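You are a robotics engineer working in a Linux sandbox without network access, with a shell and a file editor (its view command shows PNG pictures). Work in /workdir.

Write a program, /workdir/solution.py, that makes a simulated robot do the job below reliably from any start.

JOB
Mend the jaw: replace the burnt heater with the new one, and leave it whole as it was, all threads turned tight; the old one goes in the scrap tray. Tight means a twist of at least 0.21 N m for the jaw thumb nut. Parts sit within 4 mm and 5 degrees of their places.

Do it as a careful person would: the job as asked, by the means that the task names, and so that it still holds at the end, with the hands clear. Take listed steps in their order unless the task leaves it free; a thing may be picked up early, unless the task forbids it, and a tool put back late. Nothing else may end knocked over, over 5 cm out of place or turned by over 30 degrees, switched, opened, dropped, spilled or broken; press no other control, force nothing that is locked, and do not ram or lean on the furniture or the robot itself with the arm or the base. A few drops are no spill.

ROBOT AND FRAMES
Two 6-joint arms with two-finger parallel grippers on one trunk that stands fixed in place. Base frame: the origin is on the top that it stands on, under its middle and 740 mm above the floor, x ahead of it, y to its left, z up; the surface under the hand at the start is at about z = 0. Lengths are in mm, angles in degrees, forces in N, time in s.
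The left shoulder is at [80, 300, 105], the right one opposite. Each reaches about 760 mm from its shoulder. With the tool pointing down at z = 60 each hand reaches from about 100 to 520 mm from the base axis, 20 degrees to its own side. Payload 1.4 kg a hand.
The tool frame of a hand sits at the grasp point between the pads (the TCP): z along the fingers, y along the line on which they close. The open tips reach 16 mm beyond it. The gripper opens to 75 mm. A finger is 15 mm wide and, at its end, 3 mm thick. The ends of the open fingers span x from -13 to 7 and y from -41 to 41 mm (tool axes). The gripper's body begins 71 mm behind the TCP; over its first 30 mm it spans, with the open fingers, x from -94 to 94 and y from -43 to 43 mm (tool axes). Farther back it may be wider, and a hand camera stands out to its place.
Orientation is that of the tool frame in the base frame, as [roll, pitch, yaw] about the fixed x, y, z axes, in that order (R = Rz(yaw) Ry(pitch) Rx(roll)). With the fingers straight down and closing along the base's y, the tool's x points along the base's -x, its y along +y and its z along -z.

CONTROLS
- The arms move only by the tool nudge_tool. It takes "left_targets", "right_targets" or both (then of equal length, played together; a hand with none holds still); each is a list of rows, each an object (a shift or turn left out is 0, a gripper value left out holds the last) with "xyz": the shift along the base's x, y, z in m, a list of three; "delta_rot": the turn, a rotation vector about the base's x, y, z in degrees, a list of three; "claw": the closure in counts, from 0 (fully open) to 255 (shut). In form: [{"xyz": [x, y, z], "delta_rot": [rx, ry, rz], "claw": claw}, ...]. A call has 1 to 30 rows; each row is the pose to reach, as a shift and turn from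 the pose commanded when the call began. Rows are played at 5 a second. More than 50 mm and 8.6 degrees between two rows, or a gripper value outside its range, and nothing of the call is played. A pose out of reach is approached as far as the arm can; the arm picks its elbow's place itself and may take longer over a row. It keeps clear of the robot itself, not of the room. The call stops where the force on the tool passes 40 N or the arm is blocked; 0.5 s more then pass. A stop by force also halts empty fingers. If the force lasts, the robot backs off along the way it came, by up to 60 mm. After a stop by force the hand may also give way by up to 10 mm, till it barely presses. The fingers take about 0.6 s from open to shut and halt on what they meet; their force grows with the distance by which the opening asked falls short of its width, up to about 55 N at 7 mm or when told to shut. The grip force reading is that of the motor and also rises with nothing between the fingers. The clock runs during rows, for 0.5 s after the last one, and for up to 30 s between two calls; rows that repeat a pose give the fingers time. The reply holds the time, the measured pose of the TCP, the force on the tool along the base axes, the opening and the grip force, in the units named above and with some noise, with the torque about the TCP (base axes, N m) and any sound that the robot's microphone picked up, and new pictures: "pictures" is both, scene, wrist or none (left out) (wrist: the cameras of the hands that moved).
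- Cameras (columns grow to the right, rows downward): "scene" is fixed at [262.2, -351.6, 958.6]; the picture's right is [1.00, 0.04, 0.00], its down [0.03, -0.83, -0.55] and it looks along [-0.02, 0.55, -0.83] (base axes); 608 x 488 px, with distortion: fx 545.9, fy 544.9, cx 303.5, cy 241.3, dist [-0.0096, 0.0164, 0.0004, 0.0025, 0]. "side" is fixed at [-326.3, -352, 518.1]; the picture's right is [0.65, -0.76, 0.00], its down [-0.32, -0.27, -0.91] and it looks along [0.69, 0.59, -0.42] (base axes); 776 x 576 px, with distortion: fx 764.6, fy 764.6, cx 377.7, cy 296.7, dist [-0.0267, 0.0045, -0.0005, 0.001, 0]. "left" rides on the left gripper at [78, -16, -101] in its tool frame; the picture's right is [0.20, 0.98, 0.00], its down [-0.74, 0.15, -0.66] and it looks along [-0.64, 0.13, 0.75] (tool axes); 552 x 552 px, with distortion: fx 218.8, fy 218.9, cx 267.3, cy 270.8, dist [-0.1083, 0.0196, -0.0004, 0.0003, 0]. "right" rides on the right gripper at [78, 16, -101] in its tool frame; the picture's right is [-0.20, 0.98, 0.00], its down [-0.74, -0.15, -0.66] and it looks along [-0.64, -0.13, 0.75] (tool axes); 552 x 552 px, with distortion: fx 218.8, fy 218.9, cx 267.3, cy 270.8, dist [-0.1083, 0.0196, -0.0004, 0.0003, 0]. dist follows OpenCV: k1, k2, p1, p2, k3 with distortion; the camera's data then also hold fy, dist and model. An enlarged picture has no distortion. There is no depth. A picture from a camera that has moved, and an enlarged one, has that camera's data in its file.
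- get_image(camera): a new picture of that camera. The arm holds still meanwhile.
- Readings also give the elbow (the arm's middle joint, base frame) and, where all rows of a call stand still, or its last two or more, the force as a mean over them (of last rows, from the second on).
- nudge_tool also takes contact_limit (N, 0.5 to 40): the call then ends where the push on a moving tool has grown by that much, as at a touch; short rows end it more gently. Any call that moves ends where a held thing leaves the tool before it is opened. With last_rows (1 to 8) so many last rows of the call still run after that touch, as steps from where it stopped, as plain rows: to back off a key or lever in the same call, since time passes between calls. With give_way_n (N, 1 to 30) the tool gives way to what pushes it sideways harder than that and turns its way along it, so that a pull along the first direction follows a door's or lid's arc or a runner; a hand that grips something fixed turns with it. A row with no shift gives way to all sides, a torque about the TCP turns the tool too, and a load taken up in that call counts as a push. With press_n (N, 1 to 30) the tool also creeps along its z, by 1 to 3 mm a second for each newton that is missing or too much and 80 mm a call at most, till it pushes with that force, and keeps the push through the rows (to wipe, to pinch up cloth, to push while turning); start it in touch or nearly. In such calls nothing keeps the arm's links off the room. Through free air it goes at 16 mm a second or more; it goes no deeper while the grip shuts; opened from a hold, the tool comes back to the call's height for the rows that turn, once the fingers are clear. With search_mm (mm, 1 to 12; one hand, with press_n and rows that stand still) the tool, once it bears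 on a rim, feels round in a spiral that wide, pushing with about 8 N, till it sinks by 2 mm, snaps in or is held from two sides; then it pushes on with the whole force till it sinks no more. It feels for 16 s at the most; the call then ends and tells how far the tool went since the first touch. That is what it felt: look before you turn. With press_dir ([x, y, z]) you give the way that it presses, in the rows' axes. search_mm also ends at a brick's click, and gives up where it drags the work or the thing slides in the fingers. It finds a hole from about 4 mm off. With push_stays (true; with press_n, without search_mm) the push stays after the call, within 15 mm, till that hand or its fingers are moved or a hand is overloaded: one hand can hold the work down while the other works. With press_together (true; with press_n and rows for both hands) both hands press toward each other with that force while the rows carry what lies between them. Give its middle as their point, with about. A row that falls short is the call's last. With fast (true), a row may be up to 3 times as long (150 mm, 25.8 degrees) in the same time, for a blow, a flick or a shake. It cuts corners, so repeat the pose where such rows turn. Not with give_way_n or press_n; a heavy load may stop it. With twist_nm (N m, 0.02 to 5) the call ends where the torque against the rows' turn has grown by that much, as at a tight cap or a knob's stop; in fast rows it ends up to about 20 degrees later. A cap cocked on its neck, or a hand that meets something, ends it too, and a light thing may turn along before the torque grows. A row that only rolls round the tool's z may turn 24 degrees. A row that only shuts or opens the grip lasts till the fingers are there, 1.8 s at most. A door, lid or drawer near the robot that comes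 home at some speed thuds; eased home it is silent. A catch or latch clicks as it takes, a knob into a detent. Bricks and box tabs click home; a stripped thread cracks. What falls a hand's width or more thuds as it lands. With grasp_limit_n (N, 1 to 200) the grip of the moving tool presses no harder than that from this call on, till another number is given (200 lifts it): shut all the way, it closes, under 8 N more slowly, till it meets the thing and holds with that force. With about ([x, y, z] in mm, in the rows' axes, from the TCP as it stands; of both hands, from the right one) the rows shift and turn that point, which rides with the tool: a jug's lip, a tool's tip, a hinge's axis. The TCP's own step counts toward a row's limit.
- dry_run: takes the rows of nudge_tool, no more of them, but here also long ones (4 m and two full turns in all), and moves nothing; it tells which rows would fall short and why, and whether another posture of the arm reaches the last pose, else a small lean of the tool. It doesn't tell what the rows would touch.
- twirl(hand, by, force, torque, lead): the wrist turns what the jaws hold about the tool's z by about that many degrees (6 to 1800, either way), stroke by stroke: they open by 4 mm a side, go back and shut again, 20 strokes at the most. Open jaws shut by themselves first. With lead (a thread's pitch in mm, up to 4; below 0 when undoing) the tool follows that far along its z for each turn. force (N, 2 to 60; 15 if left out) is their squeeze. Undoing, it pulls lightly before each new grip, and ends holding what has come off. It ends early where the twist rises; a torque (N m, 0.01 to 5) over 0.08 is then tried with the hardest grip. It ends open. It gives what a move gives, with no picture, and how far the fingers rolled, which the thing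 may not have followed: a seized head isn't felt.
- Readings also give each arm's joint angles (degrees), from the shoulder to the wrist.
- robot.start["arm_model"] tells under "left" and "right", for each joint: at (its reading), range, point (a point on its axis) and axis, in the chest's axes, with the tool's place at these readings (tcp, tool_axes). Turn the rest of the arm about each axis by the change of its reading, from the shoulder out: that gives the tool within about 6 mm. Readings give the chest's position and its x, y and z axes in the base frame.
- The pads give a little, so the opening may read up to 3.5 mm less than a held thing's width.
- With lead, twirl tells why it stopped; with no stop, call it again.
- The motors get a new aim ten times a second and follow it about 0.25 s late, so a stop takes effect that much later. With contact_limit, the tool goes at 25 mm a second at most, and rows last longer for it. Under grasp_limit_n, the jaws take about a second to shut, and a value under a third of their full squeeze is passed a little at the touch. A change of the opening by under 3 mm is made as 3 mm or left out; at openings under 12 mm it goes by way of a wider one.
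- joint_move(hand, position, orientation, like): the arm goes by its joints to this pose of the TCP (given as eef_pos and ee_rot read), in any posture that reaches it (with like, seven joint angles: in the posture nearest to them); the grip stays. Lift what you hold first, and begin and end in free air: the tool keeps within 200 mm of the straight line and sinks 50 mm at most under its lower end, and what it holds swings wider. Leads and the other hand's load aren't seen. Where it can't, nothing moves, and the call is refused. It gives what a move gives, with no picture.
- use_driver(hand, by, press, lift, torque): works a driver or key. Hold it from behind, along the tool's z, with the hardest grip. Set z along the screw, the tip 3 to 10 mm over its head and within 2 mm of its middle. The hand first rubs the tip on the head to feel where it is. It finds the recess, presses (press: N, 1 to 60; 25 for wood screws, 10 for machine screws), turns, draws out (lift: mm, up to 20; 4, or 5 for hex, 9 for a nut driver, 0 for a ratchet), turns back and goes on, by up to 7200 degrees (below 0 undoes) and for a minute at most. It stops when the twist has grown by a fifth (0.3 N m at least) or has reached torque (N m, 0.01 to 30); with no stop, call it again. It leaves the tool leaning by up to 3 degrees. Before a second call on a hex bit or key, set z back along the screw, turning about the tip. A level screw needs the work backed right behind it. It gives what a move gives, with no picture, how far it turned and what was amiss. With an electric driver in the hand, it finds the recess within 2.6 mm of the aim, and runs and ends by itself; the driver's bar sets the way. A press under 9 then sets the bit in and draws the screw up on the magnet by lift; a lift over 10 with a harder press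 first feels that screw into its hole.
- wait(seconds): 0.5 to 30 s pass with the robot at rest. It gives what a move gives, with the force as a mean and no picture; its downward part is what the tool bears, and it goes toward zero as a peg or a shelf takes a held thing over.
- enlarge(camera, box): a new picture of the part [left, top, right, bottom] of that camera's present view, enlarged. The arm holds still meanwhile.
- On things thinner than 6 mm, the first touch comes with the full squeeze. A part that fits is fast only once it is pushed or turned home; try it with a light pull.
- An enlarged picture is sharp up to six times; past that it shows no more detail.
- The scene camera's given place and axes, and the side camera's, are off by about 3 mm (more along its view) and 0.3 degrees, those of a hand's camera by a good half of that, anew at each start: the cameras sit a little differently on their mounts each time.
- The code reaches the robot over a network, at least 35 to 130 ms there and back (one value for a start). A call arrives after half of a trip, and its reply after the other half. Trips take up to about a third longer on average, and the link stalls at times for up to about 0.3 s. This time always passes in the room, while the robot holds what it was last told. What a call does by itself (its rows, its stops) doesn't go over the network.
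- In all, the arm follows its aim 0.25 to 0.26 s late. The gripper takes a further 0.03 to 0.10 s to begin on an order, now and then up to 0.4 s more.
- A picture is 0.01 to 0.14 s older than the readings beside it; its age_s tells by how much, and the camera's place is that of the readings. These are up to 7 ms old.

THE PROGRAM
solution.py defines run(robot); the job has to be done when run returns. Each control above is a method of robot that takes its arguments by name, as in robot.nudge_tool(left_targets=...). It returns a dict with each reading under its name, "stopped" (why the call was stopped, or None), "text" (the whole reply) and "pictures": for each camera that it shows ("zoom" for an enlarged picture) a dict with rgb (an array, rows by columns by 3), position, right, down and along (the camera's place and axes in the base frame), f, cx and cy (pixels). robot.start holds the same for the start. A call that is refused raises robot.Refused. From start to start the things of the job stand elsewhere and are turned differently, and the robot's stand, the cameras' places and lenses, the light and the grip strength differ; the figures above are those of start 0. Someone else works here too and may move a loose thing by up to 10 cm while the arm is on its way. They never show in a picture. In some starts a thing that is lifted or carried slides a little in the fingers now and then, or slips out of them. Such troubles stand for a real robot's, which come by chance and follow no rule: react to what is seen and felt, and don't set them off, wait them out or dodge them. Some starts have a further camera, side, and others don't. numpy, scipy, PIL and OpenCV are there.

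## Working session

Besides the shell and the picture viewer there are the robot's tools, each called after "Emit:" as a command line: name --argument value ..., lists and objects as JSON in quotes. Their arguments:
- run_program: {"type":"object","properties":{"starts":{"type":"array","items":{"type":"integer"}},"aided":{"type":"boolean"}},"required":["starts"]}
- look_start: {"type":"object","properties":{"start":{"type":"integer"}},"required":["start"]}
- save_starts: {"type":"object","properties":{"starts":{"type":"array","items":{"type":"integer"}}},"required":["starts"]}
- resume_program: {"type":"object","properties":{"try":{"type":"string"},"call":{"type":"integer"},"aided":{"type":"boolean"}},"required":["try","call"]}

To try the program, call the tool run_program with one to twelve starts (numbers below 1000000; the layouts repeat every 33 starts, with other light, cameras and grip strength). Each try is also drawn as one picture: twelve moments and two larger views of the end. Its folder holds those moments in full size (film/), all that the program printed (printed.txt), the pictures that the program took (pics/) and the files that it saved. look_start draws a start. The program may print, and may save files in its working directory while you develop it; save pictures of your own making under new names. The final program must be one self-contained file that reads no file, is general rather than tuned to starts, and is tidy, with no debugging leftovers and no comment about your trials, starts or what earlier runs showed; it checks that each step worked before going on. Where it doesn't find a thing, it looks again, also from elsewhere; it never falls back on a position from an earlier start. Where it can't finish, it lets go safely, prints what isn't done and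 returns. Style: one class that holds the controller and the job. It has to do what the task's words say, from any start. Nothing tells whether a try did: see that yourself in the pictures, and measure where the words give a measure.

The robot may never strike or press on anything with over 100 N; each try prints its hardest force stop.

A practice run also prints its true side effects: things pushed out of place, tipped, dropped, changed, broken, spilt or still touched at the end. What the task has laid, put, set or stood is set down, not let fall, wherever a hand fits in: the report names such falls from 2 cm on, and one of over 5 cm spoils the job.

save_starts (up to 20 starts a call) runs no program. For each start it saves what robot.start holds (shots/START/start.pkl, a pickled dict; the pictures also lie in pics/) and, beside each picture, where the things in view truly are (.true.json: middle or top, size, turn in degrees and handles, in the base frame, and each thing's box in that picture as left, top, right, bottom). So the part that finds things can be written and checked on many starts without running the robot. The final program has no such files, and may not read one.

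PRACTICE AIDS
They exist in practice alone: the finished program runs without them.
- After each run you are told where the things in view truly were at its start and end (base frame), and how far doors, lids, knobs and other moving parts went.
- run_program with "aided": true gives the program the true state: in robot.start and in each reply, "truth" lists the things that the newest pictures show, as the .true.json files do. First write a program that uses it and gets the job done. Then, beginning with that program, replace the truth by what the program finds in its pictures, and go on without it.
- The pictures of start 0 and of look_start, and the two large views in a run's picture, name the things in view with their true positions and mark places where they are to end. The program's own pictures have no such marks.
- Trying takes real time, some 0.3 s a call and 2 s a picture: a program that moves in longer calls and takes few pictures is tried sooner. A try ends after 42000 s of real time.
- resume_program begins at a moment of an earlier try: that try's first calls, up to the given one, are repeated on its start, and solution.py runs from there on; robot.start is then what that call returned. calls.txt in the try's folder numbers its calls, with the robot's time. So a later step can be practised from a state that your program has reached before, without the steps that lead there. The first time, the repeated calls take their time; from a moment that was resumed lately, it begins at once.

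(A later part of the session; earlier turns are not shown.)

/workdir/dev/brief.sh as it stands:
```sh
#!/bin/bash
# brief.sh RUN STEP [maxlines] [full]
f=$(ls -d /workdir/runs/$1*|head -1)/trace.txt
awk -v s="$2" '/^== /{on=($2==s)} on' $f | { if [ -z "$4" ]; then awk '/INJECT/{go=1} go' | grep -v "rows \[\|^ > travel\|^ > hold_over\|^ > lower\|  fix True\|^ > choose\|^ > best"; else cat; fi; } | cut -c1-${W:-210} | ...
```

```bash
cd /workdir && grep -h "cand " runs/025_start*/trace.txt | awk '{print}' | grep True | sed 's/  */ /g' | sort -k6 -n | cut -c1-130 | head -130
```

```text
 cand True fit 15 sup 0.51 len 246 like 0.78 shows 0.65 J[-271. -10. 15.] yaw 3 slant 0
 cand True fit 17 sup 0.51 len 237 like 0.78 shows 0.65 J[-271. -10. 16.] yaw 3 slant 0
 cand True fit 11 sup 0.56 len 559 like 0.93 shows 1.00 J[243. -15. 21.] yaw -0 slant 0
 cand True fit 19 sup 0.56 len 697 like 0.87 shows 1.00 J[245. -21. 24.] yaw -0 slant 0
 cand True fit 21 sup 0.56 len 664 like 0.87 shows 1.00 J[247. -21. 24.] yaw -0 slant 1
 cand True fit 5 sup 0.56 len 526 like 1.00 shows 1.00 J[243. -15. 21.] yaw -0 slant 0
 cand True fit 7 sup 0.56 len 527 like 0.93 shows 1.00 J[243. -15. 21.] yaw -0 slant 0
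 cand True fit 11 sup 0.57 len 608 like 0.93 shows 1.00 J[246. -16. 20.] yaw -0 slant 1
 cand True fit 223 sup 0.57 len 437 like 1.00 shows 0.84 J[54. 70. 73.] yaw -165 slant 53
 cand True fit 225 sup 0.57 len 385 like 1.00 shows 0.88 J[34. 56. 95.] yaw 126 slant 53
 cand True fit 103 sup 0.58 len 214 like 1.00 shows 0.92 J[-210. 56. 66.] yaw 152 slant 50
 cand True fit 134 sup 0.58 len 248 like 1.00 shows 0.76 J[-75. 64. 81.] yaw 160 slant 48
 cand True fit 17 sup 0.58 len 619 like 0.93 shows 1.00 J[246. -16. 20.] yaw -0 slant 1
 cand True fit 224 sup 0.58 len 237 like 1.00 shows 0.97 J[112. 48. 92.] yaw 54 slant 53
 cand True fit 331 sup 0.58 len 328 like 0.92 shows 0.79 J[38. 65. 80.] yaw 42 slant 54
 cand True fit 1 sup 0.59 len 919 like 0.69 shows 1.00 J[ 396. -248. 49.] yaw -45 slant 0
 cand True fit 113 sup 0.59 len 202 like 1.00 shows 0.92 J[ 26. 62. 103.] yaw 32 slant 58
 cand True fit 13 sup 0.59 len 744 like 0.93 shows 1.00 J[249. -15. 22.] yaw -0 slant 1
 cand True fit 134 sup 0.59 len 288 like 1.00 shows 0.80 J[-115. 69. 45.] yaw -167 slant 39
 cand True fit 15 sup 0.59 len 654 like 0.86 shows 0.99 J[245. -17. 20.] yaw 0 slant 1
 cand True fit 179 sup 0.59 len 360 like 1.00 shows 0.82 J[ 9. 66. 82.] yaw 36 slant 51
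 cand True fit 299 sup 0.59 len 388 like 0.92 shows 0.80 J[-37. 58. 64.] yaw 159 slant 41
 cand True fit 307 sup 0.59 len 302 like 1.00 shows 0.88 J[-56. 50. 64.] yaw 149 slant 52
 cand True fit 310 sup 0.59 len 274 like 1.00 shows 0.78 J[-79. 47. 68.] yaw 151 slant 52
 cand True fit 5 sup 0.59 len 1144 like 0.75 shows 1.00 J[347. 205. 51.] yaw -135 slant 0
 cand True fit 13 sup 0.60 len 614 like 0.87 shows 1.00 J[249. -21. 21.] yaw -0 slant 1
 cand True fit 161 sup 0.60 len 264 like 1.00 shows 0.70 J[-292. -344. 33.] yaw -169 slant 45
 cand True fit 173 sup 0.60 len 259 like 1.00 shows 0.70 J[-290. -343. 33.] yaw -169 slant 45
 cand True fit 244 sup 0.60 len 360 like 0.87 shows 0.98 J[-114. -120. 28.] yaw 90 slant 15
 cand True fit 273 sup 0.60 len 320 like 0.93 shows 0.90 J[11. -7. 58.] yaw -38 slant 20
 cand True fit 321 sup 0.60 len 358 like 1.00 shows 0.94 J[-112. 51. 77.] yaw 148 slant 48
 cand True fit 405 sup 0.60 len 281 like 1.00 shows 0.93 J[ 121. -111. 13.] yaw 90 slant 18
 cand True fit 435 sup 0.60 len 288 like 1.00 shows 0.90 J[ 118. -108. 17.] yaw 91 slant 4
 cand True fit 21 sup 0.61 len 616 like 0.79 shows 0.99 J[245. -17. 21.] yaw 0 slant 1
 cand True fit 322 sup 0.61 len 318 like 0.92 shows 0.84 J[15. 63. 91.] yaw 145 slant 53
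 cand True fit 404 sup 0.61 len 231 like 1.00 shows 0.81 J[-4. 35. 74.] yaw -111 slant 36
 cand True fit 176 sup 0.62 len 274 like 1.00 shows 0.82 J[129. 55. 73.] yaw -159 slant 51
 cand True fit 211 sup 0.62 len 348 like 1.00 shows 0.86 J[-293. -344. 32.] yaw -168 slant 45
 cand True fit 237 sup 0.62 len 343 like 1.00 shows 0.85 J[-291. -345. 31.] yaw -169 slant 45
 cand True fit 262 sup 0.62 len 341 like 1.00 shows 0.85 J[-291. -345. 31.] yaw -169 slant 45
 cand True fit 278 sup 0.62 len 395 like 1.00 shows 0.92 J[-0. -8. 67.] yaw 148 slant 1
 cand True fit 298 sup 0.62 len 377 like 1.00 shows 0.94 J[68. 52. 75.] yaw 157 slant 41
 cand True fit 310 sup 0.62 len 276 like 1.00 shows 0.88 J[-11. 52. 92.] yaw 80 slant 50
 cand True fit 383 sup 0.62 len 321 like 0.73 shows 0.99 J[-17. -8. 84.] yaw 0 slant 2
 cand True fit 133 sup 0.63 len 338 like 0.93 shows 0.92 J[-126. -112. 11.] yaw -83 slant 14
 cand True fit 160 sup 0.63 len 292 like 1.00 shows 0.81 J[-234. 47. 55.] yaw -23 slant 47
 cand True fit 316 sup 0.63 len 291 like 1.00 shows 0.90 J[ 120. -109. 15.] yaw 90 slant 4
 cand True fit 34 sup 0.63 len 502 like 0.93 shows 0.99 J[243. -16. 20.] yaw 0 slant 0
 cand True fit 429 sup 0.63 len 450 like 0.93 shows 0.90 J[ 1. 59. 99.] yaw 149 slant 55
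 cand True fit 1 sup 0.64 len 890 like 0.78 shows 1.00 J[ 328. -108. 47.] yaw -45 slant 0
 cand True fit 135 sup 0.64 len 213 like 0.67 shows 0.84 J[-46. 29. 59.] yaw 97 slant 39
 cand True fit 169 sup 0.64 len 183 like 1.00 shows 0.60 J[ -58. -263. 63.] yaw 105 slant 52
 cand True fit 219 sup 0.64 len 318 like 0.67 shows 0.72 J[-1. 19. 83.] yaw 177 slant 46
 cand True fit 232 sup 0.64 len 365 like 1.00 shows 0.98 J[ 2. -119. 11.] yaw 86 slant 1
 cand True fit 312 sup 0.64 len 311 like 1.00 shows 0.93 J[ 122. -111. 14.] yaw -90 slant 17
 cand True fit 322 sup 0.64 len 331 like 1.00 shows 0.93 J[-79. 49. 78.] yaw 144 slant 48
 cand True fit 350 sup 0.64 len 265 like 0.93 shows 0.97 J[-4. -4. 65.] yaw -1 slant 5
 cand True fit 135 sup 0.65 len 327 like 1.00 shows 0.93 J[-123. -110. 15.] yaw -82 slant 23
 cand True fit 174 sup 0.65 len 328 like 0.93 shows 1.00 J[ 98. 45. 113.] yaw 33 slant 57
 cand True fit 215 sup 0.65 len 292 like 1.00 shows 0.94 J[ 27. 31. 109.] yaw 79 slant 46
 cand True fit 231 sup 0.65 len 423 like 1.00 shows 0.98 J[ 2. -119. 11.] yaw -94 slant 1
 cand True fit 1 sup 0.66 len 943 like 0.78 shows 1.00 J[349. 202. 46.] yaw -135 slant 0
 cand True fit 190 sup 0.66 len 247 like 1.00 shows 0.64 J[-232. -331. 75.] yaw 137 slant 55
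 cand True fit 216 sup 0.67 len 235 like 1.00 shows 0.64 J[-231. -332. 72.] yaw 136 slant 55
 cand True fit 147 sup 0.68 len 320 like 1.00 shows 0.89 J[-235. 46. 56.] yaw 160 slant 47
 cand True fit 165 sup 0.68 len 412 like 1.00 shows 0.96 J[ 19. -114. 14.] yaw -83 slant 1
 cand True fit 3 sup 0.68 len 1043 like 0.78 shows 1.00 J[ 397. -254. 49.] yaw -45 slant 0
 cand True fit 376 sup 0.69 len 206 like 1.00 shows 0.68 J[21. 78. 86.] yaw 129 slant 59
 cand True fit 1 sup 0.70 len 536 like 0.85 shows 0.76 J[ 359. -142. 47.] yaw -45 slant 0
 cand True fit 1 sup 0.70 len 922 like 0.88 shows 1.00 J[ 361. -149. 46.] yaw -45 slant 0
 cand True fit 137 sup 0.70 len 305 like 1.00 shows 0.90 J[-121. -107. 13.] yaw -81 slant 1
 cand True fit 163 sup 0.71 len 183 like 1.00 shows 0.59 J[-4. 14. 54.] yaw 109 slant 22
 cand True fit 23 sup 0.71 len 335 like 1.00 shows 0.89 J[-265. -14. 16.] yaw 2 slant 0
 cand True fit 242 sup 0.71 len 351 like 1.00 shows 0.93 J[-1. 3. 67.] yaw 135 slant 11
 cand True fit 371 sup 0.71 len 362 like 0.86 shows 0.95 J[-5. -6. 69.] yaw -0 slant 1
 cand True fit 15 sup 0.72 len 386 like 1.00 shows 1.00 J[-268. -9. 13.] yaw -178 slant 1
 cand True fit 197 sup 0.72 len 332 like 1.00 shows 0.87 J[-3. 7. 65.] yaw 156 slant 12
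 cand True fit 375 sup 0.72 len 282 like 1.00 shows 0.86 J[ 125. -111. 10.] yaw -94 slant 0
 cand True fit 387 sup 0.73 len 286 like 1.00 shows 0.86 J[ 125. -111. 10.] yaw -94 slant 0
 cand True fit 166 sup 0.74 len 288 like 1.00 shows 0.90 J[ 21. -112. 11.] yaw -86 slant 1
 cand True fit 388 sup 0.74 len 288 like 1.00 shows 0.88 J[ 125. -111. 10.] yaw 86 slant 0
 cand True fit 99 sup 0.74 len 395 like 1.00 shows 1.00 J[ 3. -151. 11.] yaw -90 slant 1
 cand True fit 1 sup 0.75 len 957 like 0.78 shows 1.00 J[ 359. -142. 47.] yaw -45 slant 0
 cand True fit 203 sup 0.75 len 211 like 1.00 shows 0.68 J[-2. 15. 62.] yaw 110 slant 10
 cand True fit 21 sup 0.75 len 242 like 1.00 shows 0.70 J[-268. -8. 15.] yaw -178 slant 1
 cand True fit 286 sup 0.75 len 426 like 1.00 shows 0.96 J[-4. 13. 65.] yaw 132 slant 11
 cand True fit 36 sup 0.75 len 383 like 1.00 shows 0.93 J[-268. -11. 13.] yaw -178 slant 1
 cand True fit 305 sup 0.77 len 224 like 1.00 shows 0.71 J[-4. 15. 62.] yaw 112 slant 11
 cand True fit 218 sup 0.78 len 368 like 1.00 shows 0.93 J[ -6. -95. 29.] yaw -91 slant 23
 cand True fit 230 sup 0.78 len 453 like 1.00 shows 1.00 J[ -1. -95. 35.] yaw -66 slant 21
 cand True fit 27 sup 0.78 len 220 like 0.96 shows 0.60 J[-264. -9. 16.] yaw 2 slant 0
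 cand True fit 278 sup 0.78 len 310 like 1.00 shows 0.87 J[-0. -4. 60.] yaw 142 slant 11
 cand True fit 95 sup 0.78 len 233 like 1.00 shows 0.73 J[ 2. 12. 63.] yaw 116 slant 12
 cand True fit 113 sup 0.79 len 385 like 1.00 shows 1.00 J[ 1. -147. 10.] yaw 90 slant 1
 cand True fit 23 sup 0.79 len 311 like 0.95 shows 0.83 J[-275. -3. 14.] yaw -178 slant 1
 cand True fit 261 sup 0.79 len 362 like 1.00 shows 0.95 J[ 6. -84. 37.] yaw 99 slant 24
 cand True fit 105 sup 0.80 len 397 like 1.00 shows 1.00 J[ 28. -109. 17.] yaw -91 slant 2
 cand True fit 389 sup 0.80 len 437 like 1.00 shows 0.97 J[ 125. -115. 12.] yaw 90 slant 3
 cand True fit 107 sup 0.81 len 414 like 1.00 shows 0.99 J[ 2. -123. 11.] yaw 88 slant 1
 cand True fit 206 sup 0.81 len 315 like 1.00 shows 0.89 J[-4. 7. 62.] yaw -24 slant 11
 cand True fit 119 sup 0.82 len 390 like 1.00 shows 0.99 J[ 2. -109. 16.] yaw 99 slant 1
 cand True fit 160 sup 0.82 len 336 like 1.00 shows 0.91 J[-2. 9. 58.] yaw 91 slant 13
 cand True fit 213 sup 0.82 len 375 like 1.00 shows 0.99 J[ 12. -94. 35.] yaw 89 slant 22
 cand True fit 230 sup 0.82 len 315 like 1.00 shows 0.89 J[-4. 7. 62.] yaw 156 slant 11
 cand True fit 311 sup 0.82 len 407 like 1.00 shows 0.94 J[ 3. 1. 68.] yaw -21 slant 12
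 cand True fit 119 sup 0.84 len 380 like 1.00 shows 1.00 J[ -3. -72. 41.] yaw 90 slant 26
 cand True fit 137 sup 0.84 len 432 like 1.00 shows 0.98 J[-137. -96. 12.] yaw -96 slant 0
 cand True fit 170 sup 0.84 len 398 like 1.00 shows 0.96 J[ 3. -4. 66.] yaw 139 slant 12
 cand True fit 173 sup 0.85 len 430 like 0.93 shows 0.96 J[ 26. -120. 11.] yaw 89 slant 1
 cand True fit 144 sup 0.86 len 380 like 1.00 shows 0.96 J[113. -93. 17.] yaw 85 slant 13
 cand True fit 193 sup 0.86 len 320 like 1.00 shows 0.98 J[-6. 7. 66.] yaw 156 slant 11
 cand True fit 208 sup 0.87 len 369 like 1.00 shows 0.98 J[-4. 10. 65.] yaw -36 slant 11
 cand True fit 315 sup 0.87 len 406 like 1.00 shows 1.00 J[ -1. -83. 39.] yaw 92 slant 24
 cand True fit 136 sup 0.88 len 426 like 1.00 shows 0.97 J[ -11. -131. 11.] yaw 93 slant 1
 cand True fit 151 sup 0.88 len 392 like 1.00 shows 1.00 J[ 2. -152. 11.] yaw -92 slant 0
 cand True fit 203 sup 0.88 len 400 like 1.00 shows 1.00 J[ 30. -161. 11.] yaw 90 slant 0
 cand True fit 176 sup 0.89 len 404 like 1.00 shows 1.00 J[ 8. -172. 12.] yaw 87 slant 1
 cand True fit 180 sup 0.89 len 369 like 1.00 shows 1.00 J[ 8. -93. 37.] yaw 92 slant 22
 cand True fit 236 sup 0.89 len 216 like 1.00 shows 0.84 J[ 1. -116. 11.] yaw -94 slant 0
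 cand True fit 237 sup 0.89 len 387 like 1.00 shows 1.00 J[ 1. -143. 11.] yaw -91 slant 0
 cand True fit 119 sup 0.90 len 372 like 1.00 shows 0.92 J[ 3. -72. 41.] yaw -90 slant 26
 cand True fit 123 sup 0.90 len 268 like 1.00 shows 0.96 J[ -1. -88. 38.] yaw 90 slant 23
 cand True fit 125 sup 0.90 len 387 like 1.00 shows 1.00 J[ -43. -117. 11.] yaw -93 slant 0
 cand True fit 129 sup 0.90 len 403 like 1.00 shows 0.99 J[-40. -84. 45.] yaw 95 slant 29
 cand True fit 220 sup 0.90 len 382 like 1.00 shows 0.98 J[ -4. -79. 40.] yaw 84 slant 24
 cand True fit 241 sup 0.90 len 394 like 1.00 shows 0.98 J[ 5. -104. 30.] yaw -93 slant 16
 cand True fit 245 sup 0.90 len 331 like 1.00 shows 0.95 J[-112. -119. 12.] yaw -91 slant 1
 cand True fit 259 sup 0.90 len 439 like 1.00 shows 1.00 J[ 3. -77. 41.] yaw -92 slant 25
 cand True fit 270 sup 0.90 len 275 like 1.00 shows 0.93 J[ 1. -19. 63.] yaw 132 slant 11
 cand True fit 295 sup 0.90 len 386 like 1.00 shows 0.98 J[ 11. -87. 38.] yaw -92 slant 23
```

```bash
cd /workdir && W=190 dev/brief.sh 025_start2 3 60; echo ......; W=190 dev/brief.sh 025_start2 4 110 full | grep -v "rows \[" 
```

```text
INJECT bar 8 of 22
    way z [114 114 114 114  95  95  95 114 114 114]
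PRINT the bar slipped from the fingers
 > recover bar 1
 > seek bar 1
  measure bar False [fit 81 sup 0.33 len 461 d [ 0.62 -4.37 -2.66  0.17 -0.19 -0.07]] like 1.00 shows 0.77 J [ 0.  0. 50.  0.  0.  0.] 
 > find bar 320
    way z [159 159 159 159 159 159 159 159 159]
   picture right 291
    TRUTH ew heater [251. -17.  26.] y90 t90; clamp bar [-1.  6. 69.] y-24 t11; thumb nut [-83. -91.  15.] y139 t0; thumb nut [  95. -115.   15.] y109 t0; nt heater [32. -1. 50.] y-90 t90; c
    scan 0.84 J[-3.  3. 66.] yaw 159 slant 0 fit# 83 4.0s
    scan 0.79 J[33. 50. 82.] yaw -80 slant 49 fit# 84 7.8s
     cand False fit 84 sup 0.67 len 160 like 0.17 shows 0.56 J[-13.  42.  89.] yaw -61 slant 49
    scan 0.76 J[139.  45.  65.] yaw -131 slant 54 fit# 85 9.5s
    scan 0.74 J[-33.  60.  79.] yaw 31 slant 60 fit# 86 11.2s
   picture scene 300
    TRUTH ew heater [251. -17.  26.] y90 t90; clamp bar [-1.  6. 69.] y-24 t11; thumb nut [-83. -91.  15.] y139 t0; thumb nut [  95. -115.   15.] y109 t0; nt heater [32. -1. 50.] y-90 t90; c
    scan 0.83 J[27. 63. 79.] yaw 25 slant 60 fit# 87 3.9s
    scan 0.77 J[-3.  3. 66.] yaw -21 slant 0 fit# 88 7.0s
    scan 0.72 J[61. 63. 78.] yaw 25 slant 60 fit# 89 8.1s
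    scan 0.68 J[-35.  -1.  77.] yaw 99 slant 24 fit# 90 9.0s
   picture side 305
    TRUTH ew heater [251. -17.  26.] y90 t90; clamp bar [-1.  6. 69.] y-24 t11; thumb nut [-83. -91.  15.] y139 t0; thumb nut [  95. -115.   15.] y109 t0; nt heater [32. -1. 50.] y-90 t90; c
    scan 0.88 J[-8.  3. 66.] yaw 153 slant 0 fit# 91 5.0s
    scan 0.76 J[-17.  51.  72.] yaw -167 slant 60 fit# 92 8.9s
    scan 0.74 J[22. 11. 75.] yaw -51 slant 24 fit# 93 10.1s
    scan 0.63 J[ 25. -25.  62.] yaw 60 slant 27 fit# 94 11.2s
    way z [160 160 160 160 160 160 160 160 159]
   picture right 314
    TRUTH ew heater [251. -17.  26.] y90 t90; clamp bar [-1.  6. 69.] y-24 t11; thumb nut [-83. -91.  15.] y139 t0; thumb nut [  95. -115.   15.] y109 t0; nt heater [32. -1. 50.] y-90 t90; c
    scan 0.90 J[132.  53.  63.] yaw -160 slant 51 fit# 96 7.1s
     cand False fit 96 sup 0.60 len 447 like 0.33 shows 0.99 J[128.  46.  65.] yaw -159 slant 52
    scan 0.76 J[40. 60. 78.] yaw 31 slant 60 fit# 97 12.0s
    scan 0.74 J[ 0.  6. 66.] yaw 153 slant 0 fit# 98 13.6s
    scan 0.73 J[77. 54. 78.] yaw 124 slant 60 fit# 99 15.3s
   picture scene 323
    TRUTH ew heater [251. -17.  26.] y90 t90; clamp bar [-1.  6. 69.] y-24 t11; thumb nut [-83. -91.  15.] y139 t0; thumb nut [  95. -115.   15.] y109 t0; nt heater [32. -1. 50.] y-90 t90; c
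    scan 0.77 J[-18.   7.  70.] yaw 102 slant 27 fit# 100 4.3s
    scan 0.64 J[-56.  -3.  74.] yaw -117 slant 36 fit# 101 7.6s
    scan 0.63 J[-3. 65. 79.] yaw -161 slant 60 fit# 102 8.6s
    scan 0.60 J[18. 10. 74.] yaw -105 slant 24 fit# 103 9.4s
   picture side 328
    TRUTH ew heater [251. -17.  26.] y90 t90; clamp bar [-1.  6. 69.] y-24 t11; thumb nut [-83. -91.  15.] y139 t0; thumb nut [  95. -115.   15.] y109 t0; nt heater [32. -1. 50.] y-90 t90; c
    scan 0.87 J[-8.  3. 66.] yaw 153 slant 0 fit# 104 4.5s
    scan 0.75 J[-17.  51.  72.] yaw -167 slant 60 fit# 105 8.3s
    scan 0.74 J[22. 11. 75.] yaw 129 slant 24 fit# 106 9.6s
    scan 0.65 J[66. 23. 69.] yaw -92 slant 38 fit# 107 10.7s
    way z [159 159 159 159 159 159 159 159 159 159 159 159 159 159]
   picture right 337
    TRUTH ew heater [251. -17.  26.] y90 t90; clamp bar [-1.  6. 69.] y-24 t11; thumb nut [-83. -91.  15.] y139 t0; thumb nut [  95. -115.   15.] y109 t0; nt heater [32. -1. 50.] y-90 t90; c
    scan 0.82 J[-6.  0. 66.] yaw -21 slant 0 fit# 109 4.0s
    scan 0.80 J[76. 65. 78.] yaw -161 slant 60 fit# 110 9.2s
    scan 0.78 J[-40.  22.  64.] yaw -120 slant 27 fit# 111 11.0s
    scan 0.68 J[-56. -21.  77.] yaw 61 slant 38 fit# 112 12.9s
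   picture scene 346
    TRUTH ew heater [251. -17.  26.] y90 t90; clamp bar [-1.  6. 69.] y-24 t11; thumb nut [-83. -91.  15.] y139 t0; thumb nut [  95. -115.   15.] y109 t0; nt heater [32. -1. 50.] y-90 t90; c
    scan 0.85 J[27. 63. 79.] yaw 25 slant 60 fit# 113 3.9s
     cand True fit 113 sup 0.59 len 202 like 1.00 shows 0.92 J[ 26.  62. 103.] yaw 32 slant 58
    scan 0.82 J[61. 63. 78.] yaw 25 slant 60 fit# 114 7.0s
    scan 0.77 J[-3.  3. 66.] yaw -21 slant 0 fit# 115 7.9s
......
== 4 close bar
 > fetch bar
 > pick bar
 > choose_grasp bar
PRINT the bar lies where the hand cannot take it
 > recover bar 1
 > seek bar 1
 > find bar 320
 > travel
    way z [182 182 182 182 182 182 182 182 159]
  fix True [fit 121 sup 0.63 len 850 d [-0.33  0.78 -0.55 -0.13 -0.22  0.22]] change [ 0.62 -1.12  0.44  0.14  0.15 -0.22]
   picture right 363
    TRUTH ew heater [251. -17.  26.] y90 t90; clamp bar [-1.  6. 69.] y-24 t11; thumb nut [-83. -91.  15.] y139 t0; thumb nut [  95. -115.   15.] y109 t0; nt heater [32. -1. 50.] y-90 t90; c
    scan 0.88 J[-7.  5. 66.] yaw 159 slant 0 fit# 122 4.3s
    scan 0.77 J[-18.  56.  81.] yaw 130 slant 60 fit# 123 8.9s
    scan 0.73 J[63. 63. 59.] yaw 7 slant 43 fit# 124 10.8s
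    scan 0.70 J[-37.   1.  75.] yaw 102 slant 27 fit# 125 12.6s
   picture scene 372
    TRUTH ew heater [251. -17.  26.] y90 t90; clamp bar [-1.  6. 69.] y-24 t11; thumb nut [-83. -91.  15.] y139 t0; thumb nut [  95. -115.   15.] y109 t0; nt heater [32. -1. 50.] y-90 t90; c
    scan 0.85 J[60. 62. 76.] yaw 25 slant 60 fit# 126 4.7s
    scan 0.79 J[-1.  5. 66.] yaw 159 slant 0 fit# 127 8.5s
    scan 0.71 J[94. 62. 76.] yaw -155 slant 60 fit# 128 9.6s
    scan 0.68 J[26. 62. 76.] yaw 25 slant 60 fit# 129 10.7s
   picture side 377
    TRUTH ew heater [251. -17.  26.] y90 t90; clamp bar [-1.  6. 69.] y-24 t11; thumb nut [-83. -91.  15.] y139 t0; thumb nut [  95. -115.   15.] y109 t0; nt heater [32. -1. 50.] y-90 t90; c
    scan 0.88 J[-4.  2. 66.] yaw 159 slant 0 fit# 130 4.4s
    scan 0.75 J[-12.  50.  72.] yaw -161 slant 60 fit# 131 8.0s
    scan 0.75 J[22. 16. 73.] yaw -66 slant 27 fit# 132 9.5s
    scan 0.60 J[251.   8.  37.] yaw 177 slant 36 fit# 133 10.9s
 > travel
    way z [172 172 166 165 159 159 159 159 159]
  fix True [fit 134 sup 0.64 len 780 d [ 0.18 -0.35  0.3   0.    0.04  0.07]] change [-0.07  0.6   0.09  0.03 -0.16 -0.06]
   picture right 386
    TRUTH ew heater [251. -17.  26.] y90 t90; clamp bar [-1.  6. 69.] y-24 t11; thumb nut [-83. -91.  15.] y139 t0; thumb nut [  95. -115.   15.] y109 t0; nt heater [32. -1. 50.] y-90 t90; c
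    scan 0.88 J[131.  52.  61.] yaw -160 slant 51 fit# 135 5.6s
     cand False fit 135 sup 0.58 len 412 like 0.47 shows 0.97 J[136.  50.  59.] yaw -160 slant 53
    scan 0.81 J[92. 62. 59.] yaw 7 slant 43 fit# 136 9.0s
    scan 0.74 J[-1.  5. 66.] yaw 153 slant 0 fit# 137 11.0s
    scan 0.72 J[61. 56. 80.] yaw 130 slant 60 fit# 138 12.8s
   picture scene 395
    TRUTH ew heater [251. -17.  26.] y90 t90; clamp bar [-1.  6. 69.] y-24 t11; thumb nut [-83. -91.  15.] y139 t0; thumb nut [  95. -115.   15.] y109 t0; nt heater [32. -1. 50.] y-90 t90; c
    scan 0.80 J[-1.  5. 66.] yaw 159 slant 0 fit# 139 4.5s
    scan 0.77 J[37. 62. 76.] yaw 25 slant 60 fit# 140 7.8s
    scan 0.67 J[-36.   4.  74.] yaw 99 slant 24 fit# 141 8.9s
    scan 0.63 J[ 1. 65. 76.] yaw -161 slant 60 fit# 142 9.9s
   picture side 400
    TRUTH ew heater [251. -17.  26.] y90 t90; clamp bar [-1.  6. 69.] y-24 t11; thumb nut [-83. -91.  15.] y139 t0; thumb nut [  95. -115.   15.] y109 t0; nt heater [32. -1. 50.] y-90 t90; c
    scan 0.87 J[-10.   2.  66.] yaw 153 slant 0 fit# 143 4.6s
    scan 0.76 J[-12.  50.  72.] yaw -161 slant 60 fit# 144 8.4s
    scan 0.75 J[22. 16. 73.] yaw 114 slant 27 fit# 145 9.6s
    scan 0.61 J[-29. -26.  60.] yaw 93 slant 12 fit# 146 11.1s
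 > travel
    way z [162 162 159 164 168 172 173 173 173 167 169 169 169 159 159]
  fix True [fit 147 sup 0.55 len 748 d [-0.09 -0.92 -0.52  0.1   0.14 -0.39]] change [ 0.03  0.92  0.35 -0.   -0.13  0.36]
   picture right 409
    TRUTH ew heater [251. -17.  26.] y90 t90; clamp bar [-1.  6. 69.] y-24 t11; thumb nut [-83. -91.  15.] y139 t0; thumb nut [  95. -115.   15.] y109 t0; nt heater [32. -1. 50.] y-90 t90; c
    scan 0.88 J[-7.  5. 66.] yaw 159 slant 0 fit# 148 5.7s
    scan 0.86 J[92. 64. 76.] yaw 19 slant 60 fit# 149 10.4s
    scan 0.77 J[-34.  28.  60.] yaw -105 slant 36 fit# 150 12.7s
    scan 0.69 J[-27. -18.  72.] yaw -80 slant 34 fit# 151 14.5s
   picture scene 418
    TRUTH ew heater [251. -17.  26.] y90 t90; clamp bar [-1.  6. 69.] y-24 t11; thumb nut [-83. -91.  15.] y139 t0; thumb nut [  95. -115.   15.] y109 t0; nt heater [32. -1. 50.] y-90 t90; c
    scan 0.89 J[54. 62. 76.] yaw 25 slant 60 fit# 152 4.8s
    scan 0.83 J[88. 62. 76.] yaw 25 slant 60 fit# 153 8.0s
    scan 0.80 J[-1.  5. 66.] yaw 159 slant 0 fit# 154 9.0s
    scan 0.74 J[132.  58.  61.] yaw -166 slant 51 fit# 155 10.1s
   picture side 423
    TRUTH ew heater [251. -17.  26.] y90 t90; clamp bar [-1.  6. 69.] y-24 t11; thumb nut [-83. -91.  15.] y139 t0; thumb nut [  95. -115.   15.] y109 t0; nt heater [32. -1. 50.] y-90 t90; c
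    scan 0.88 J[-4.  2. 66.] yaw 159 slant 0 fit# 156 4.5s
    scan 0.76 J[-12.  50.  72.] yaw -161 slant 60 fit# 157 8.2s
    scan 0.75 J[22. 16. 73.] yaw -66 slant 27 fit# 158 9.6s
    scan 0.60 J[61. 29. 63.] yaw 90 slant 27 fit# 159 11.1s
 > travel
    way z [162 180 180 180 168 159 159 159 159 159 159 159 159]
  fix True [fit 160 sup 0.63 len 827 d [ 1.26  1.7   1.02  0.22 -0.37  0.25]] change [-0.23 -1.03 -0.75 -0.14  0.29 -0.24]
   picture right 433
    TRUTH ew heater [251. -17.  26.] y90 t90; clamp bar [-1.  6. 69.] y-24 t11; thumb nut [-83. -91.  15.] y139 t0; thumb nut [  95. -115.   15.] y109 t0; nt heater [32. -1. 50.] y-90 t90; c
    scan 0.92 J[110.  50.  61.] yaw -154 slant 51 fit# 161 4.8s
    scan 0.85 J[76. 50. 61.] yaw 26 slant 51 fit# 162 8.7s
    scan 0.83 J[41. 63. 59.] yaw -173 slant 43 fit# 163 10.5s
     cand False fit 163 sup 0.64 len 389 like 0.27 shows 1.00 J[32. 51. 66.] yaw -170 slant 48
    scan 0.82 J[ 2.  2. 66.] yaw 159 slant 0 fit# 164 12.4s
   picture scene 442
    TRUTH ew heater [251. -17.  26.] y90 t90; clamp bar [-1.  6. 69.] y-24 t11; thumb nut [-83. -91.  15.] y139 t0; thumb nut [  95. -115.   15.] y109 t0; nt heater [32. -1. 50.] y-90 t90; c
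    scan 0.76 J[441.  30.  23.] yaw -75 slant 24 fit# 165 4.2s
    scan 0.73 J[422.  97.  79.] yaw 85 slant 60 fit# 166 7.7s
    scan 0.65 J[-20.   7.  70.] yaw -78 slant 27 fit# 167 9.0s
    scan 0.62 J[474.  49.  11.] yaw -75 slant 0 fit# 168 10.3s
   picture side 447
    TRUTH ew heater [251. -17.  26.] y90 t90; clamp bar [-1.  6. 69.] y-24 t11; thumb nut [-83. -91.  15.] y139 t0; thumb nut [  95. -115.   15.] y109 t0; nt heater [32. -1. 50.] y-90 t90; c
    scan 0.87 J[-4.  2. 66.] yaw 159 slant 0 fit# 169 4.3s
    scan 0.75 J[-18.  50.  72.] yaw -161 slant 60 fit# 170 8.2s
    scan 0.75 J[24. 11. 70.] yaw 116 slant 17 fit# 171 10.0s
    scan 0.65 J[-41.  13.  63.] yaw 93 slant 12 fit# 172 11.5s
 > travel
    way z [159 159 159 163 163 163 159 159 159 159 159]
  fix True [fit 173 sup 0.54 len 597 d [-0.74  0.03  0.37 -0.19  0.34 -0.22]] change [ 0.13 -0.04 -0.39  0.15 -0.32  0.19]
   picture right 457
    TRUTH ew heater [251. -17.  26.] y90 t90; clamp bar [-1.  6. 69.] y-24 t11; thumb nut [-83. -91.  15.] y139 t0; thumb nut [  95. -115.   15.] y109 t0; nt heater [32. -1. 50.] y-90 t90; c
    scan 0.92 J[94. 62. 76.] yaw 25 slant 60 fit# 174 5.0s
```

```bash
cd /workdir && W=200 dev/brief.sh 025_start4 10 120
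```

```text
INJECT bar 17 of 50
    way z [ 43  43  43  43  71  71  71  71  92  92  98 102 102 116 116 116 116 116 116 115 115 115 114 114]
PRINT the bar slipped from the fingers
 > recover bar 1
 > seek bar 1
 > find bar 320
    way z [159 159 159 159 159 159]
   picture right 926
    TRUTH ew heater [248. -18.  26.] y90 t90; clamp bar [ 124. -114.   19.] y90 t3; thumb nut [-87. -93.  15.] y143 t0; thumb nut [  71. -173.   12.] y33 t72; nt heater [27. -3. 50.] y-90 t90; crap tr
    scan 1.00 J[34. 31. 75.] yaw 169 slant 38 fit# 296 3.9s
     cand False fit 296 sup 0.78 len 494 like 0.00 shows 0.99 J[ 21.  -5. 103.] yaw 158 slant 41
    scan 1.00 J[-5. 49. 59.] yaw 155 slant 43 fit# 297 7.8s
    scan 0.97 J[59. 52. 59.] yaw 161 slant 43 fit# 298 9.2s
     cand True fit 298 sup 0.62 len 377 like 1.00 shows 0.94 J[68. 52. 75.] yaw 157 slant 41
    scan 0.84 J[-45.  49.  59.] yaw 155 slant 43 fit# 299 10.7s
     cand True fit 299 sup 0.59 len 388 like 0.92 shows 0.80 J[-37.  58.  64.] yaw 159 slant 41
   picture scene 935
    TRUTH ew heater [248. -18.  26.] y90 t90; clamp bar [ 124. -114.   19.] y90 t3; thumb nut [-87. -93.  15.] y143 t0; thumb nut [  71. -173.   12.] y33 t72; nt heater [27. -3. 50.] y-90 t90; crap tr
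    scan 0.78 J[ 128. -103.   25.] yaw 87 slant 36 fit# 300 3.6s
    scan 0.76 J[ 88. -44.  49.] yaw 147 slant 36 fit# 301 6.5s
    scan 0.71 J[101. -73.  42.] yaw 138 slant 27 fit# 302 7.4s
    scan 0.70 J[  83. -134.   37.] yaw 148 slant 17 fit# 303 8.2s
   picture side 940
    TRUTH ew heater [248. -18.  26.] y90 t90; clamp bar [ 124. -114.   19.] y90 t3; thumb nut [-87. -93.  15.] y143 t0; thumb nut [  71. -173.   12.] y33 t72; nt heater [27. -3. 50.] y-90 t90; crap tr
    scan 0.73 J[ 126. -117.   21.] yaw 99 slant 24 fit# 304 4.0s
    scan 0.73 J[81. 56. 76.] yaw -44 slant 60 fit# 305 7.1s
    scan 0.70 J[-178. -267.   11.] yaw 57 slant 0 fit# 306 8.1s
    scan 0.69 J[-233. -210.   21.] yaw 81 slant 24 fit# 307 9.1s
 < found J[68. 52. 75.] yaw 157 slant 41
 > fetch bar
 > pick bar
PRINT the bar lies where the hand cannot take it
 > recover bar 2
 > seek bar 2
 > find bar 320
    way z [186 186 186 186 186 186 159]
   picture right 952
    TRUTH ew heater [248. -18.  26.] y90 t90; clamp bar [ 124. -114.   19.] y90 t3; thumb nut [-87. -93.  15.] y143 t0; thumb nut [  71. -173.   12.] y33 t72; nt heater [27. -3. 50.] y-90 t90; crap tr
    scan 0.91 J[-57.  57.  78.] yaw 136 slant 60 fit# 309 3.7s
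    scan 0.87 J[-15.  50.  82.] yaw 80 slant 49 fit# 310 7.4s
     cand True fit 310 sup 0.62 len 276 like 1.00 shows 0.88 J[-11.  52.  92.] yaw 80 slant 50
    scan 0.82 J[42. 50. 82.] yaw 80 slant 49 fit# 311 8.8s
    scan 0.81 J[ 127. -108.   21.] yaw -93 slant 24 fit# 312 10.2s
     cand True fit 312 sup 0.64 len 311 like 1.00 shows 0.93 J[ 122. -111.   14.] yaw -90 slant 17
   picture scene 961
    TRUTH ew heater [248. -18.  26.] y90 t90; clamp bar [ 124. -114.   19.] y90 t3; thumb nut [-87. -93.  15.] y143 t0; thumb nut [  71. -173.   12.] y33 t72; nt heater [27. -3. 50.] y-90 t90; crap tr
    scan 0.73 J[ 99. -73.  42.] yaw 138 slant 27 fit# 313 4.1s
    scan 0.71 J[ 85. -43.  49.] yaw 147 slant 36 fit# 314 7.2s
    scan 0.69 J[  96. -104.   38.] yaw -141 slant 12 fit# 315 8.1s
    scan 0.67 J[ 124. -111.   21.] yaw 93 slant 24 fit# 316 8.9s
     cand True fit 316 sup 0.63 len 291 like 1.00 shows 0.90 J[ 120. -109.   15.] yaw 90 slant 4
   picture side 966
    TRUTH ew heater [248. -18.  26.] y90 t90; clamp bar [ 124. -114.   19.] y90 t3; thumb nut [-87. -93.  15.] y143 t0; thumb nut [  71. -173.   12.] y33 t72; nt heater [27. -3. 50.] y-90 t90; crap tr
    scan 0.77 J[ 127. -120.   21.] yaw 99 slant 24 fit# 317 3.7s
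    scan 0.74 J[85. 57. 78.] yaw -44 slant 60 fit# 318 6.2s
    scan 0.70 J[51. 57. 78.] yaw -44 slant 60 fit# 319 7.1s
    scan 0.70 J[148. -81.  25.] yaw 99 slant 36 fit# 320 8.0s
 < found J[-11.  52.  92.] yaw 80 slant 50
 > fetch bar
 > pick bar
PRINT the bar lies where the hand cannot take it
 > recover bar 3
 > seek bar 3
 > find bar 320
    way z [179 179 179 179 179 179 179 179 179 159]
   picture right 978
    TRUTH ew heater [248. -18.  26.] y90 t90; clamp bar [ 124. -114.   19.] y90 t3; thumb nut [-87. -93.  15.] y143 t0; thumb nut [  71. -173.   12.] y33 t72; nt heater [27. -3. 50.] y-90 t90; crap tr
    scan 0.78 J[36. 59. 76.] yaw 142 slant 60 fit# 322 3.8s
     cand True fit 322 sup 0.61 len 318 like 0.92 shows 0.84 J[15. 63. 91.] yaw 145 slant 53
    scan 0.77 J[-15.  59.  76.] yaw 142 slant 60 fit# 323 7.1s
    scan 0.67 J[70. 59. 76.] yaw -38 slant 60 fit# 324 8.5s
    scan 0.54 J[102.  59.  76.] yaw 38 slant 60 fit# 325 9.9s
   picture scene 987
    TRUTH ew heater [248. -18.  26.] y90 t90; clamp bar [ 124. -114.   19.] y90 t3; thumb nut [-87. -93.  15.] y143 t0; thumb nut [  71. -173.   12.] y33 t72; nt heater [27. -3. 50.] y-90 t90; crap tr
    scan 0.65 J[ 92. -50.  37.] yaw -137 slant 38 fit# 326 4.1s
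    scan 0.60 J[  87. -134.   37.] yaw 142 slant 17 fit# 327 6.9s
    scan 0.57 J[ 114. -164.   21.] yaw -27 slant 24 fit# 328 7.8s
    scan 0.56 J[ 69. -84.  37.] yaw 65 slant 38 fit# 329 8.6s
   picture side 992
    TRUTH ew heater [248. -18.  26.] y90 t90; clamp bar [ 124. -114.   19.] y90 t3; thumb nut [-87. -93.  15.] y143 t0; thumb nut [  71. -173.   12.] y33 t72; nt heater [27. -3. 50.] y-90 t90; crap tr
    scan 0.87 J[-23.  56.  76.] yaw 136 slant 60 fit# 330 3.8s
    scan 0.87 J[25. 56. 76.] yaw 44 slant 60 fit# 331 6.5s
     cand True fit 331 sup 0.58 len 328 like 0.92 shows 0.79 J[38. 65. 80.] yaw 42 slant 54
    scan 0.77 J[ 127. -120.   21.] yaw 99 slant 24 fit# 332 7.6s
    scan 0.76 J[82. 56. 76.] yaw 44 slant 60 fit# 333 8.6s
 < found J[15. 63. 91.] yaw 145 slant 53
 > fetch bar
 > pick bar
PRINT the bar lies where the hand cannot take it
 > recover bar 4
 > seek bar 4
 > find bar 320
    way z [179 179 179 159]
   picture right 1004
    TRUTH ew heater [248. -18.  26.] y90 t90; clamp bar [ 124. -114.   19.] y90 t3; thumb nut [-87. -93.  15.] y143 t0; thumb nut [  71. -173.   12.] y33 t72; nt heater [27. -3. 50.] y-90 t90; crap tr
    scan 0.73 J[-42.  56.  74.] yaw 136 slant 60 fit# 335 4.1s
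    scan 0.65 J[22. 55. 78.] yaw -130 slant 60 fit# 336 7.5s
    scan 0.61 J[63. 61. 74.] yaw -26 slant 60 fit# 337 9.0s
    scan 0.58 J[100.  59.  75.] yaw -142 slant 60 fit# 338 10.3s
   picture scene 1013
    TRUTH ew heater [248. -18.  26.] y90 t90; clamp bar [ 124. -114.   19.] y90 t3; thumb nut [-87. -93.  15.] y143 t0; thumb nut [  71. -173.   12.] y33 t72; nt heater [27. -3. 50.] y-90 t90; crap tr
    scan 0.71 J[ 92. -68.  42.] yaw -36 slant 27 fit# 339 4.0s
    scan 0.69 J[  85. -135.   37.] yaw -32 slant 17 fit# 340 6.8s
    scan 0.62 J[ 78. -97.  36.] yaw -99 slant 36 fit# 341 7.5s
    scan 0.62 J[ 130. -104.   25.] yaw -93 slant 36 fit# 342 8.3s
   picture side 1018
    TRUTH ew heater [248. -18.  26.] y90 t90; clamp bar [ 124. -114.   19.] y90 t3; thumb nut [-87. -93.  15.] y143 t0; thumb nut [  71. -173.   12.] y33 t72; nt heater [27. -3. 50.] y-90 t90; crap tr
    scan 0.85 J[-19.  56.  74.] yaw 136 slant 60 fit# 343 3.9s
    scan 0.78 J[ 128. -118.   21.] yaw 99 slant 24 fit# 344 6.7s
    scan 0.77 J[15. 58. 74.] yaw 38 slant 60 fit# 345 7.7s
    scan 0.76 J[96. 56. 75.] yaw 44 slant 60 fit# 346 8.7s
    way z [161 161 159 159 159 159 159 159 159 159 159 159 159 159 159]
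   picture right 1028
    TRUTH ew heater [248. -18.  26.] y90 t90; clamp bar [ 124. -114.   19.] y90 t3; thumb nut [-87. -93.  15.] y143 t0; thumb nut [  71. -173.   12.] y33 t72; nt heater [27. -3. 50.] y-90 t90; crap tr
    scan 0.73 J[ 130. -104.   25.] yaw 87 slant 36 fit# 348 3.8s
    scan 0.69 J[  97. -128.   38.] yaw 135 slant 12 fit# 349 7.3s
    scan 0.64 J[-23.  -4.  72.] yaw -3 slant 12 fit# 350 8.8s
     cand True fit 350 sup 0.64 len 265 like 0.93 shows 0.97 J[-4. -4. 65.] yaw -1 slant 5
    scan 0.60 J[ 115. -157.   11.] yaw -177 slant 0 fit# 351 10.2s
   picture scene 1037
```

```bash
cd /workdir && grep -n -A12 "cand True fit 206\|cand True fit 230" runs/025_start2/trace.txt | cut -c1-220; grep -n -B3 -A25 "cand True fit 208" runs/025_start1/trace.txt | cut -c1-220 | head -50
```

```text
589:     cand True fit 206 sup 0.81 len 315 like 1.00 shows 0.89 J[-4.  7. 62.] yaw -24 slant 11
590- < found J[-4.  7. 62.] yaw -24 slant 11
591- > fetch bar
592- > pick bar
593- > choose_grasp bar
594-PRINT the bar lies where the hand cannot take it
595- > recover bar 7
596-    1 rows [0. 0. 0. 0. 0. 0.] claw 34  -> #536 t645.0 J[ -5.37 -19.16 158.13] z[0.95 2.88] yaw 4.6 F[-0.1, -0.1, 0.2] Tz -0.01 w34.0 g0.1
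597-    5 rows [-0.83 -0.89 24.54  1.51 -2.63 -0.02]   -> #537 t646.6 J[ -4.48 -19.3  180.5 ] z[1.92 5.25] yaw 4.5 F[0.1, 0.0, -0.5] Tz 0.0 w34.0 g0.0
598- > seek bar 7
599-  measure bar True [fit 207 sup 0.84 len 465 d [-0.88  0.06  3.52 -0.11 -0.02 -0.01]] like 1.00 shows 1.00 J [ -4.54   4.28  54.94 -10.86  -2.54 -24.58] 
600- > fetch bar
601- > pick bar
--
663:     cand True fit 230 sup 0.82 len 315 like 1.00 shows 0.89 J[-4.  7. 62.] yaw 156 slant 11
664- < found J[-4.  7. 62.] yaw 156 slant 11
665- > fetch bar
666- > pick bar
667- > choose_grasp bar
668-PRINT the bar lies where the hand cannot take it
669-Traceback (most recent call last):
670-  File "solution.py", line 1471, in run
671-    script(job, checkpoint)
672-    ~~~~~~^^^^^^^^^^^^^^^^^
673-  File "solution.py", line 1493, in script
674-    step(job.close, 'bar', 1 + (k % 3 == 2))
675-    ~~~~^^^^^^^^^^^^^^^^^^^^^^^^^^^^^^^^^^^^
```

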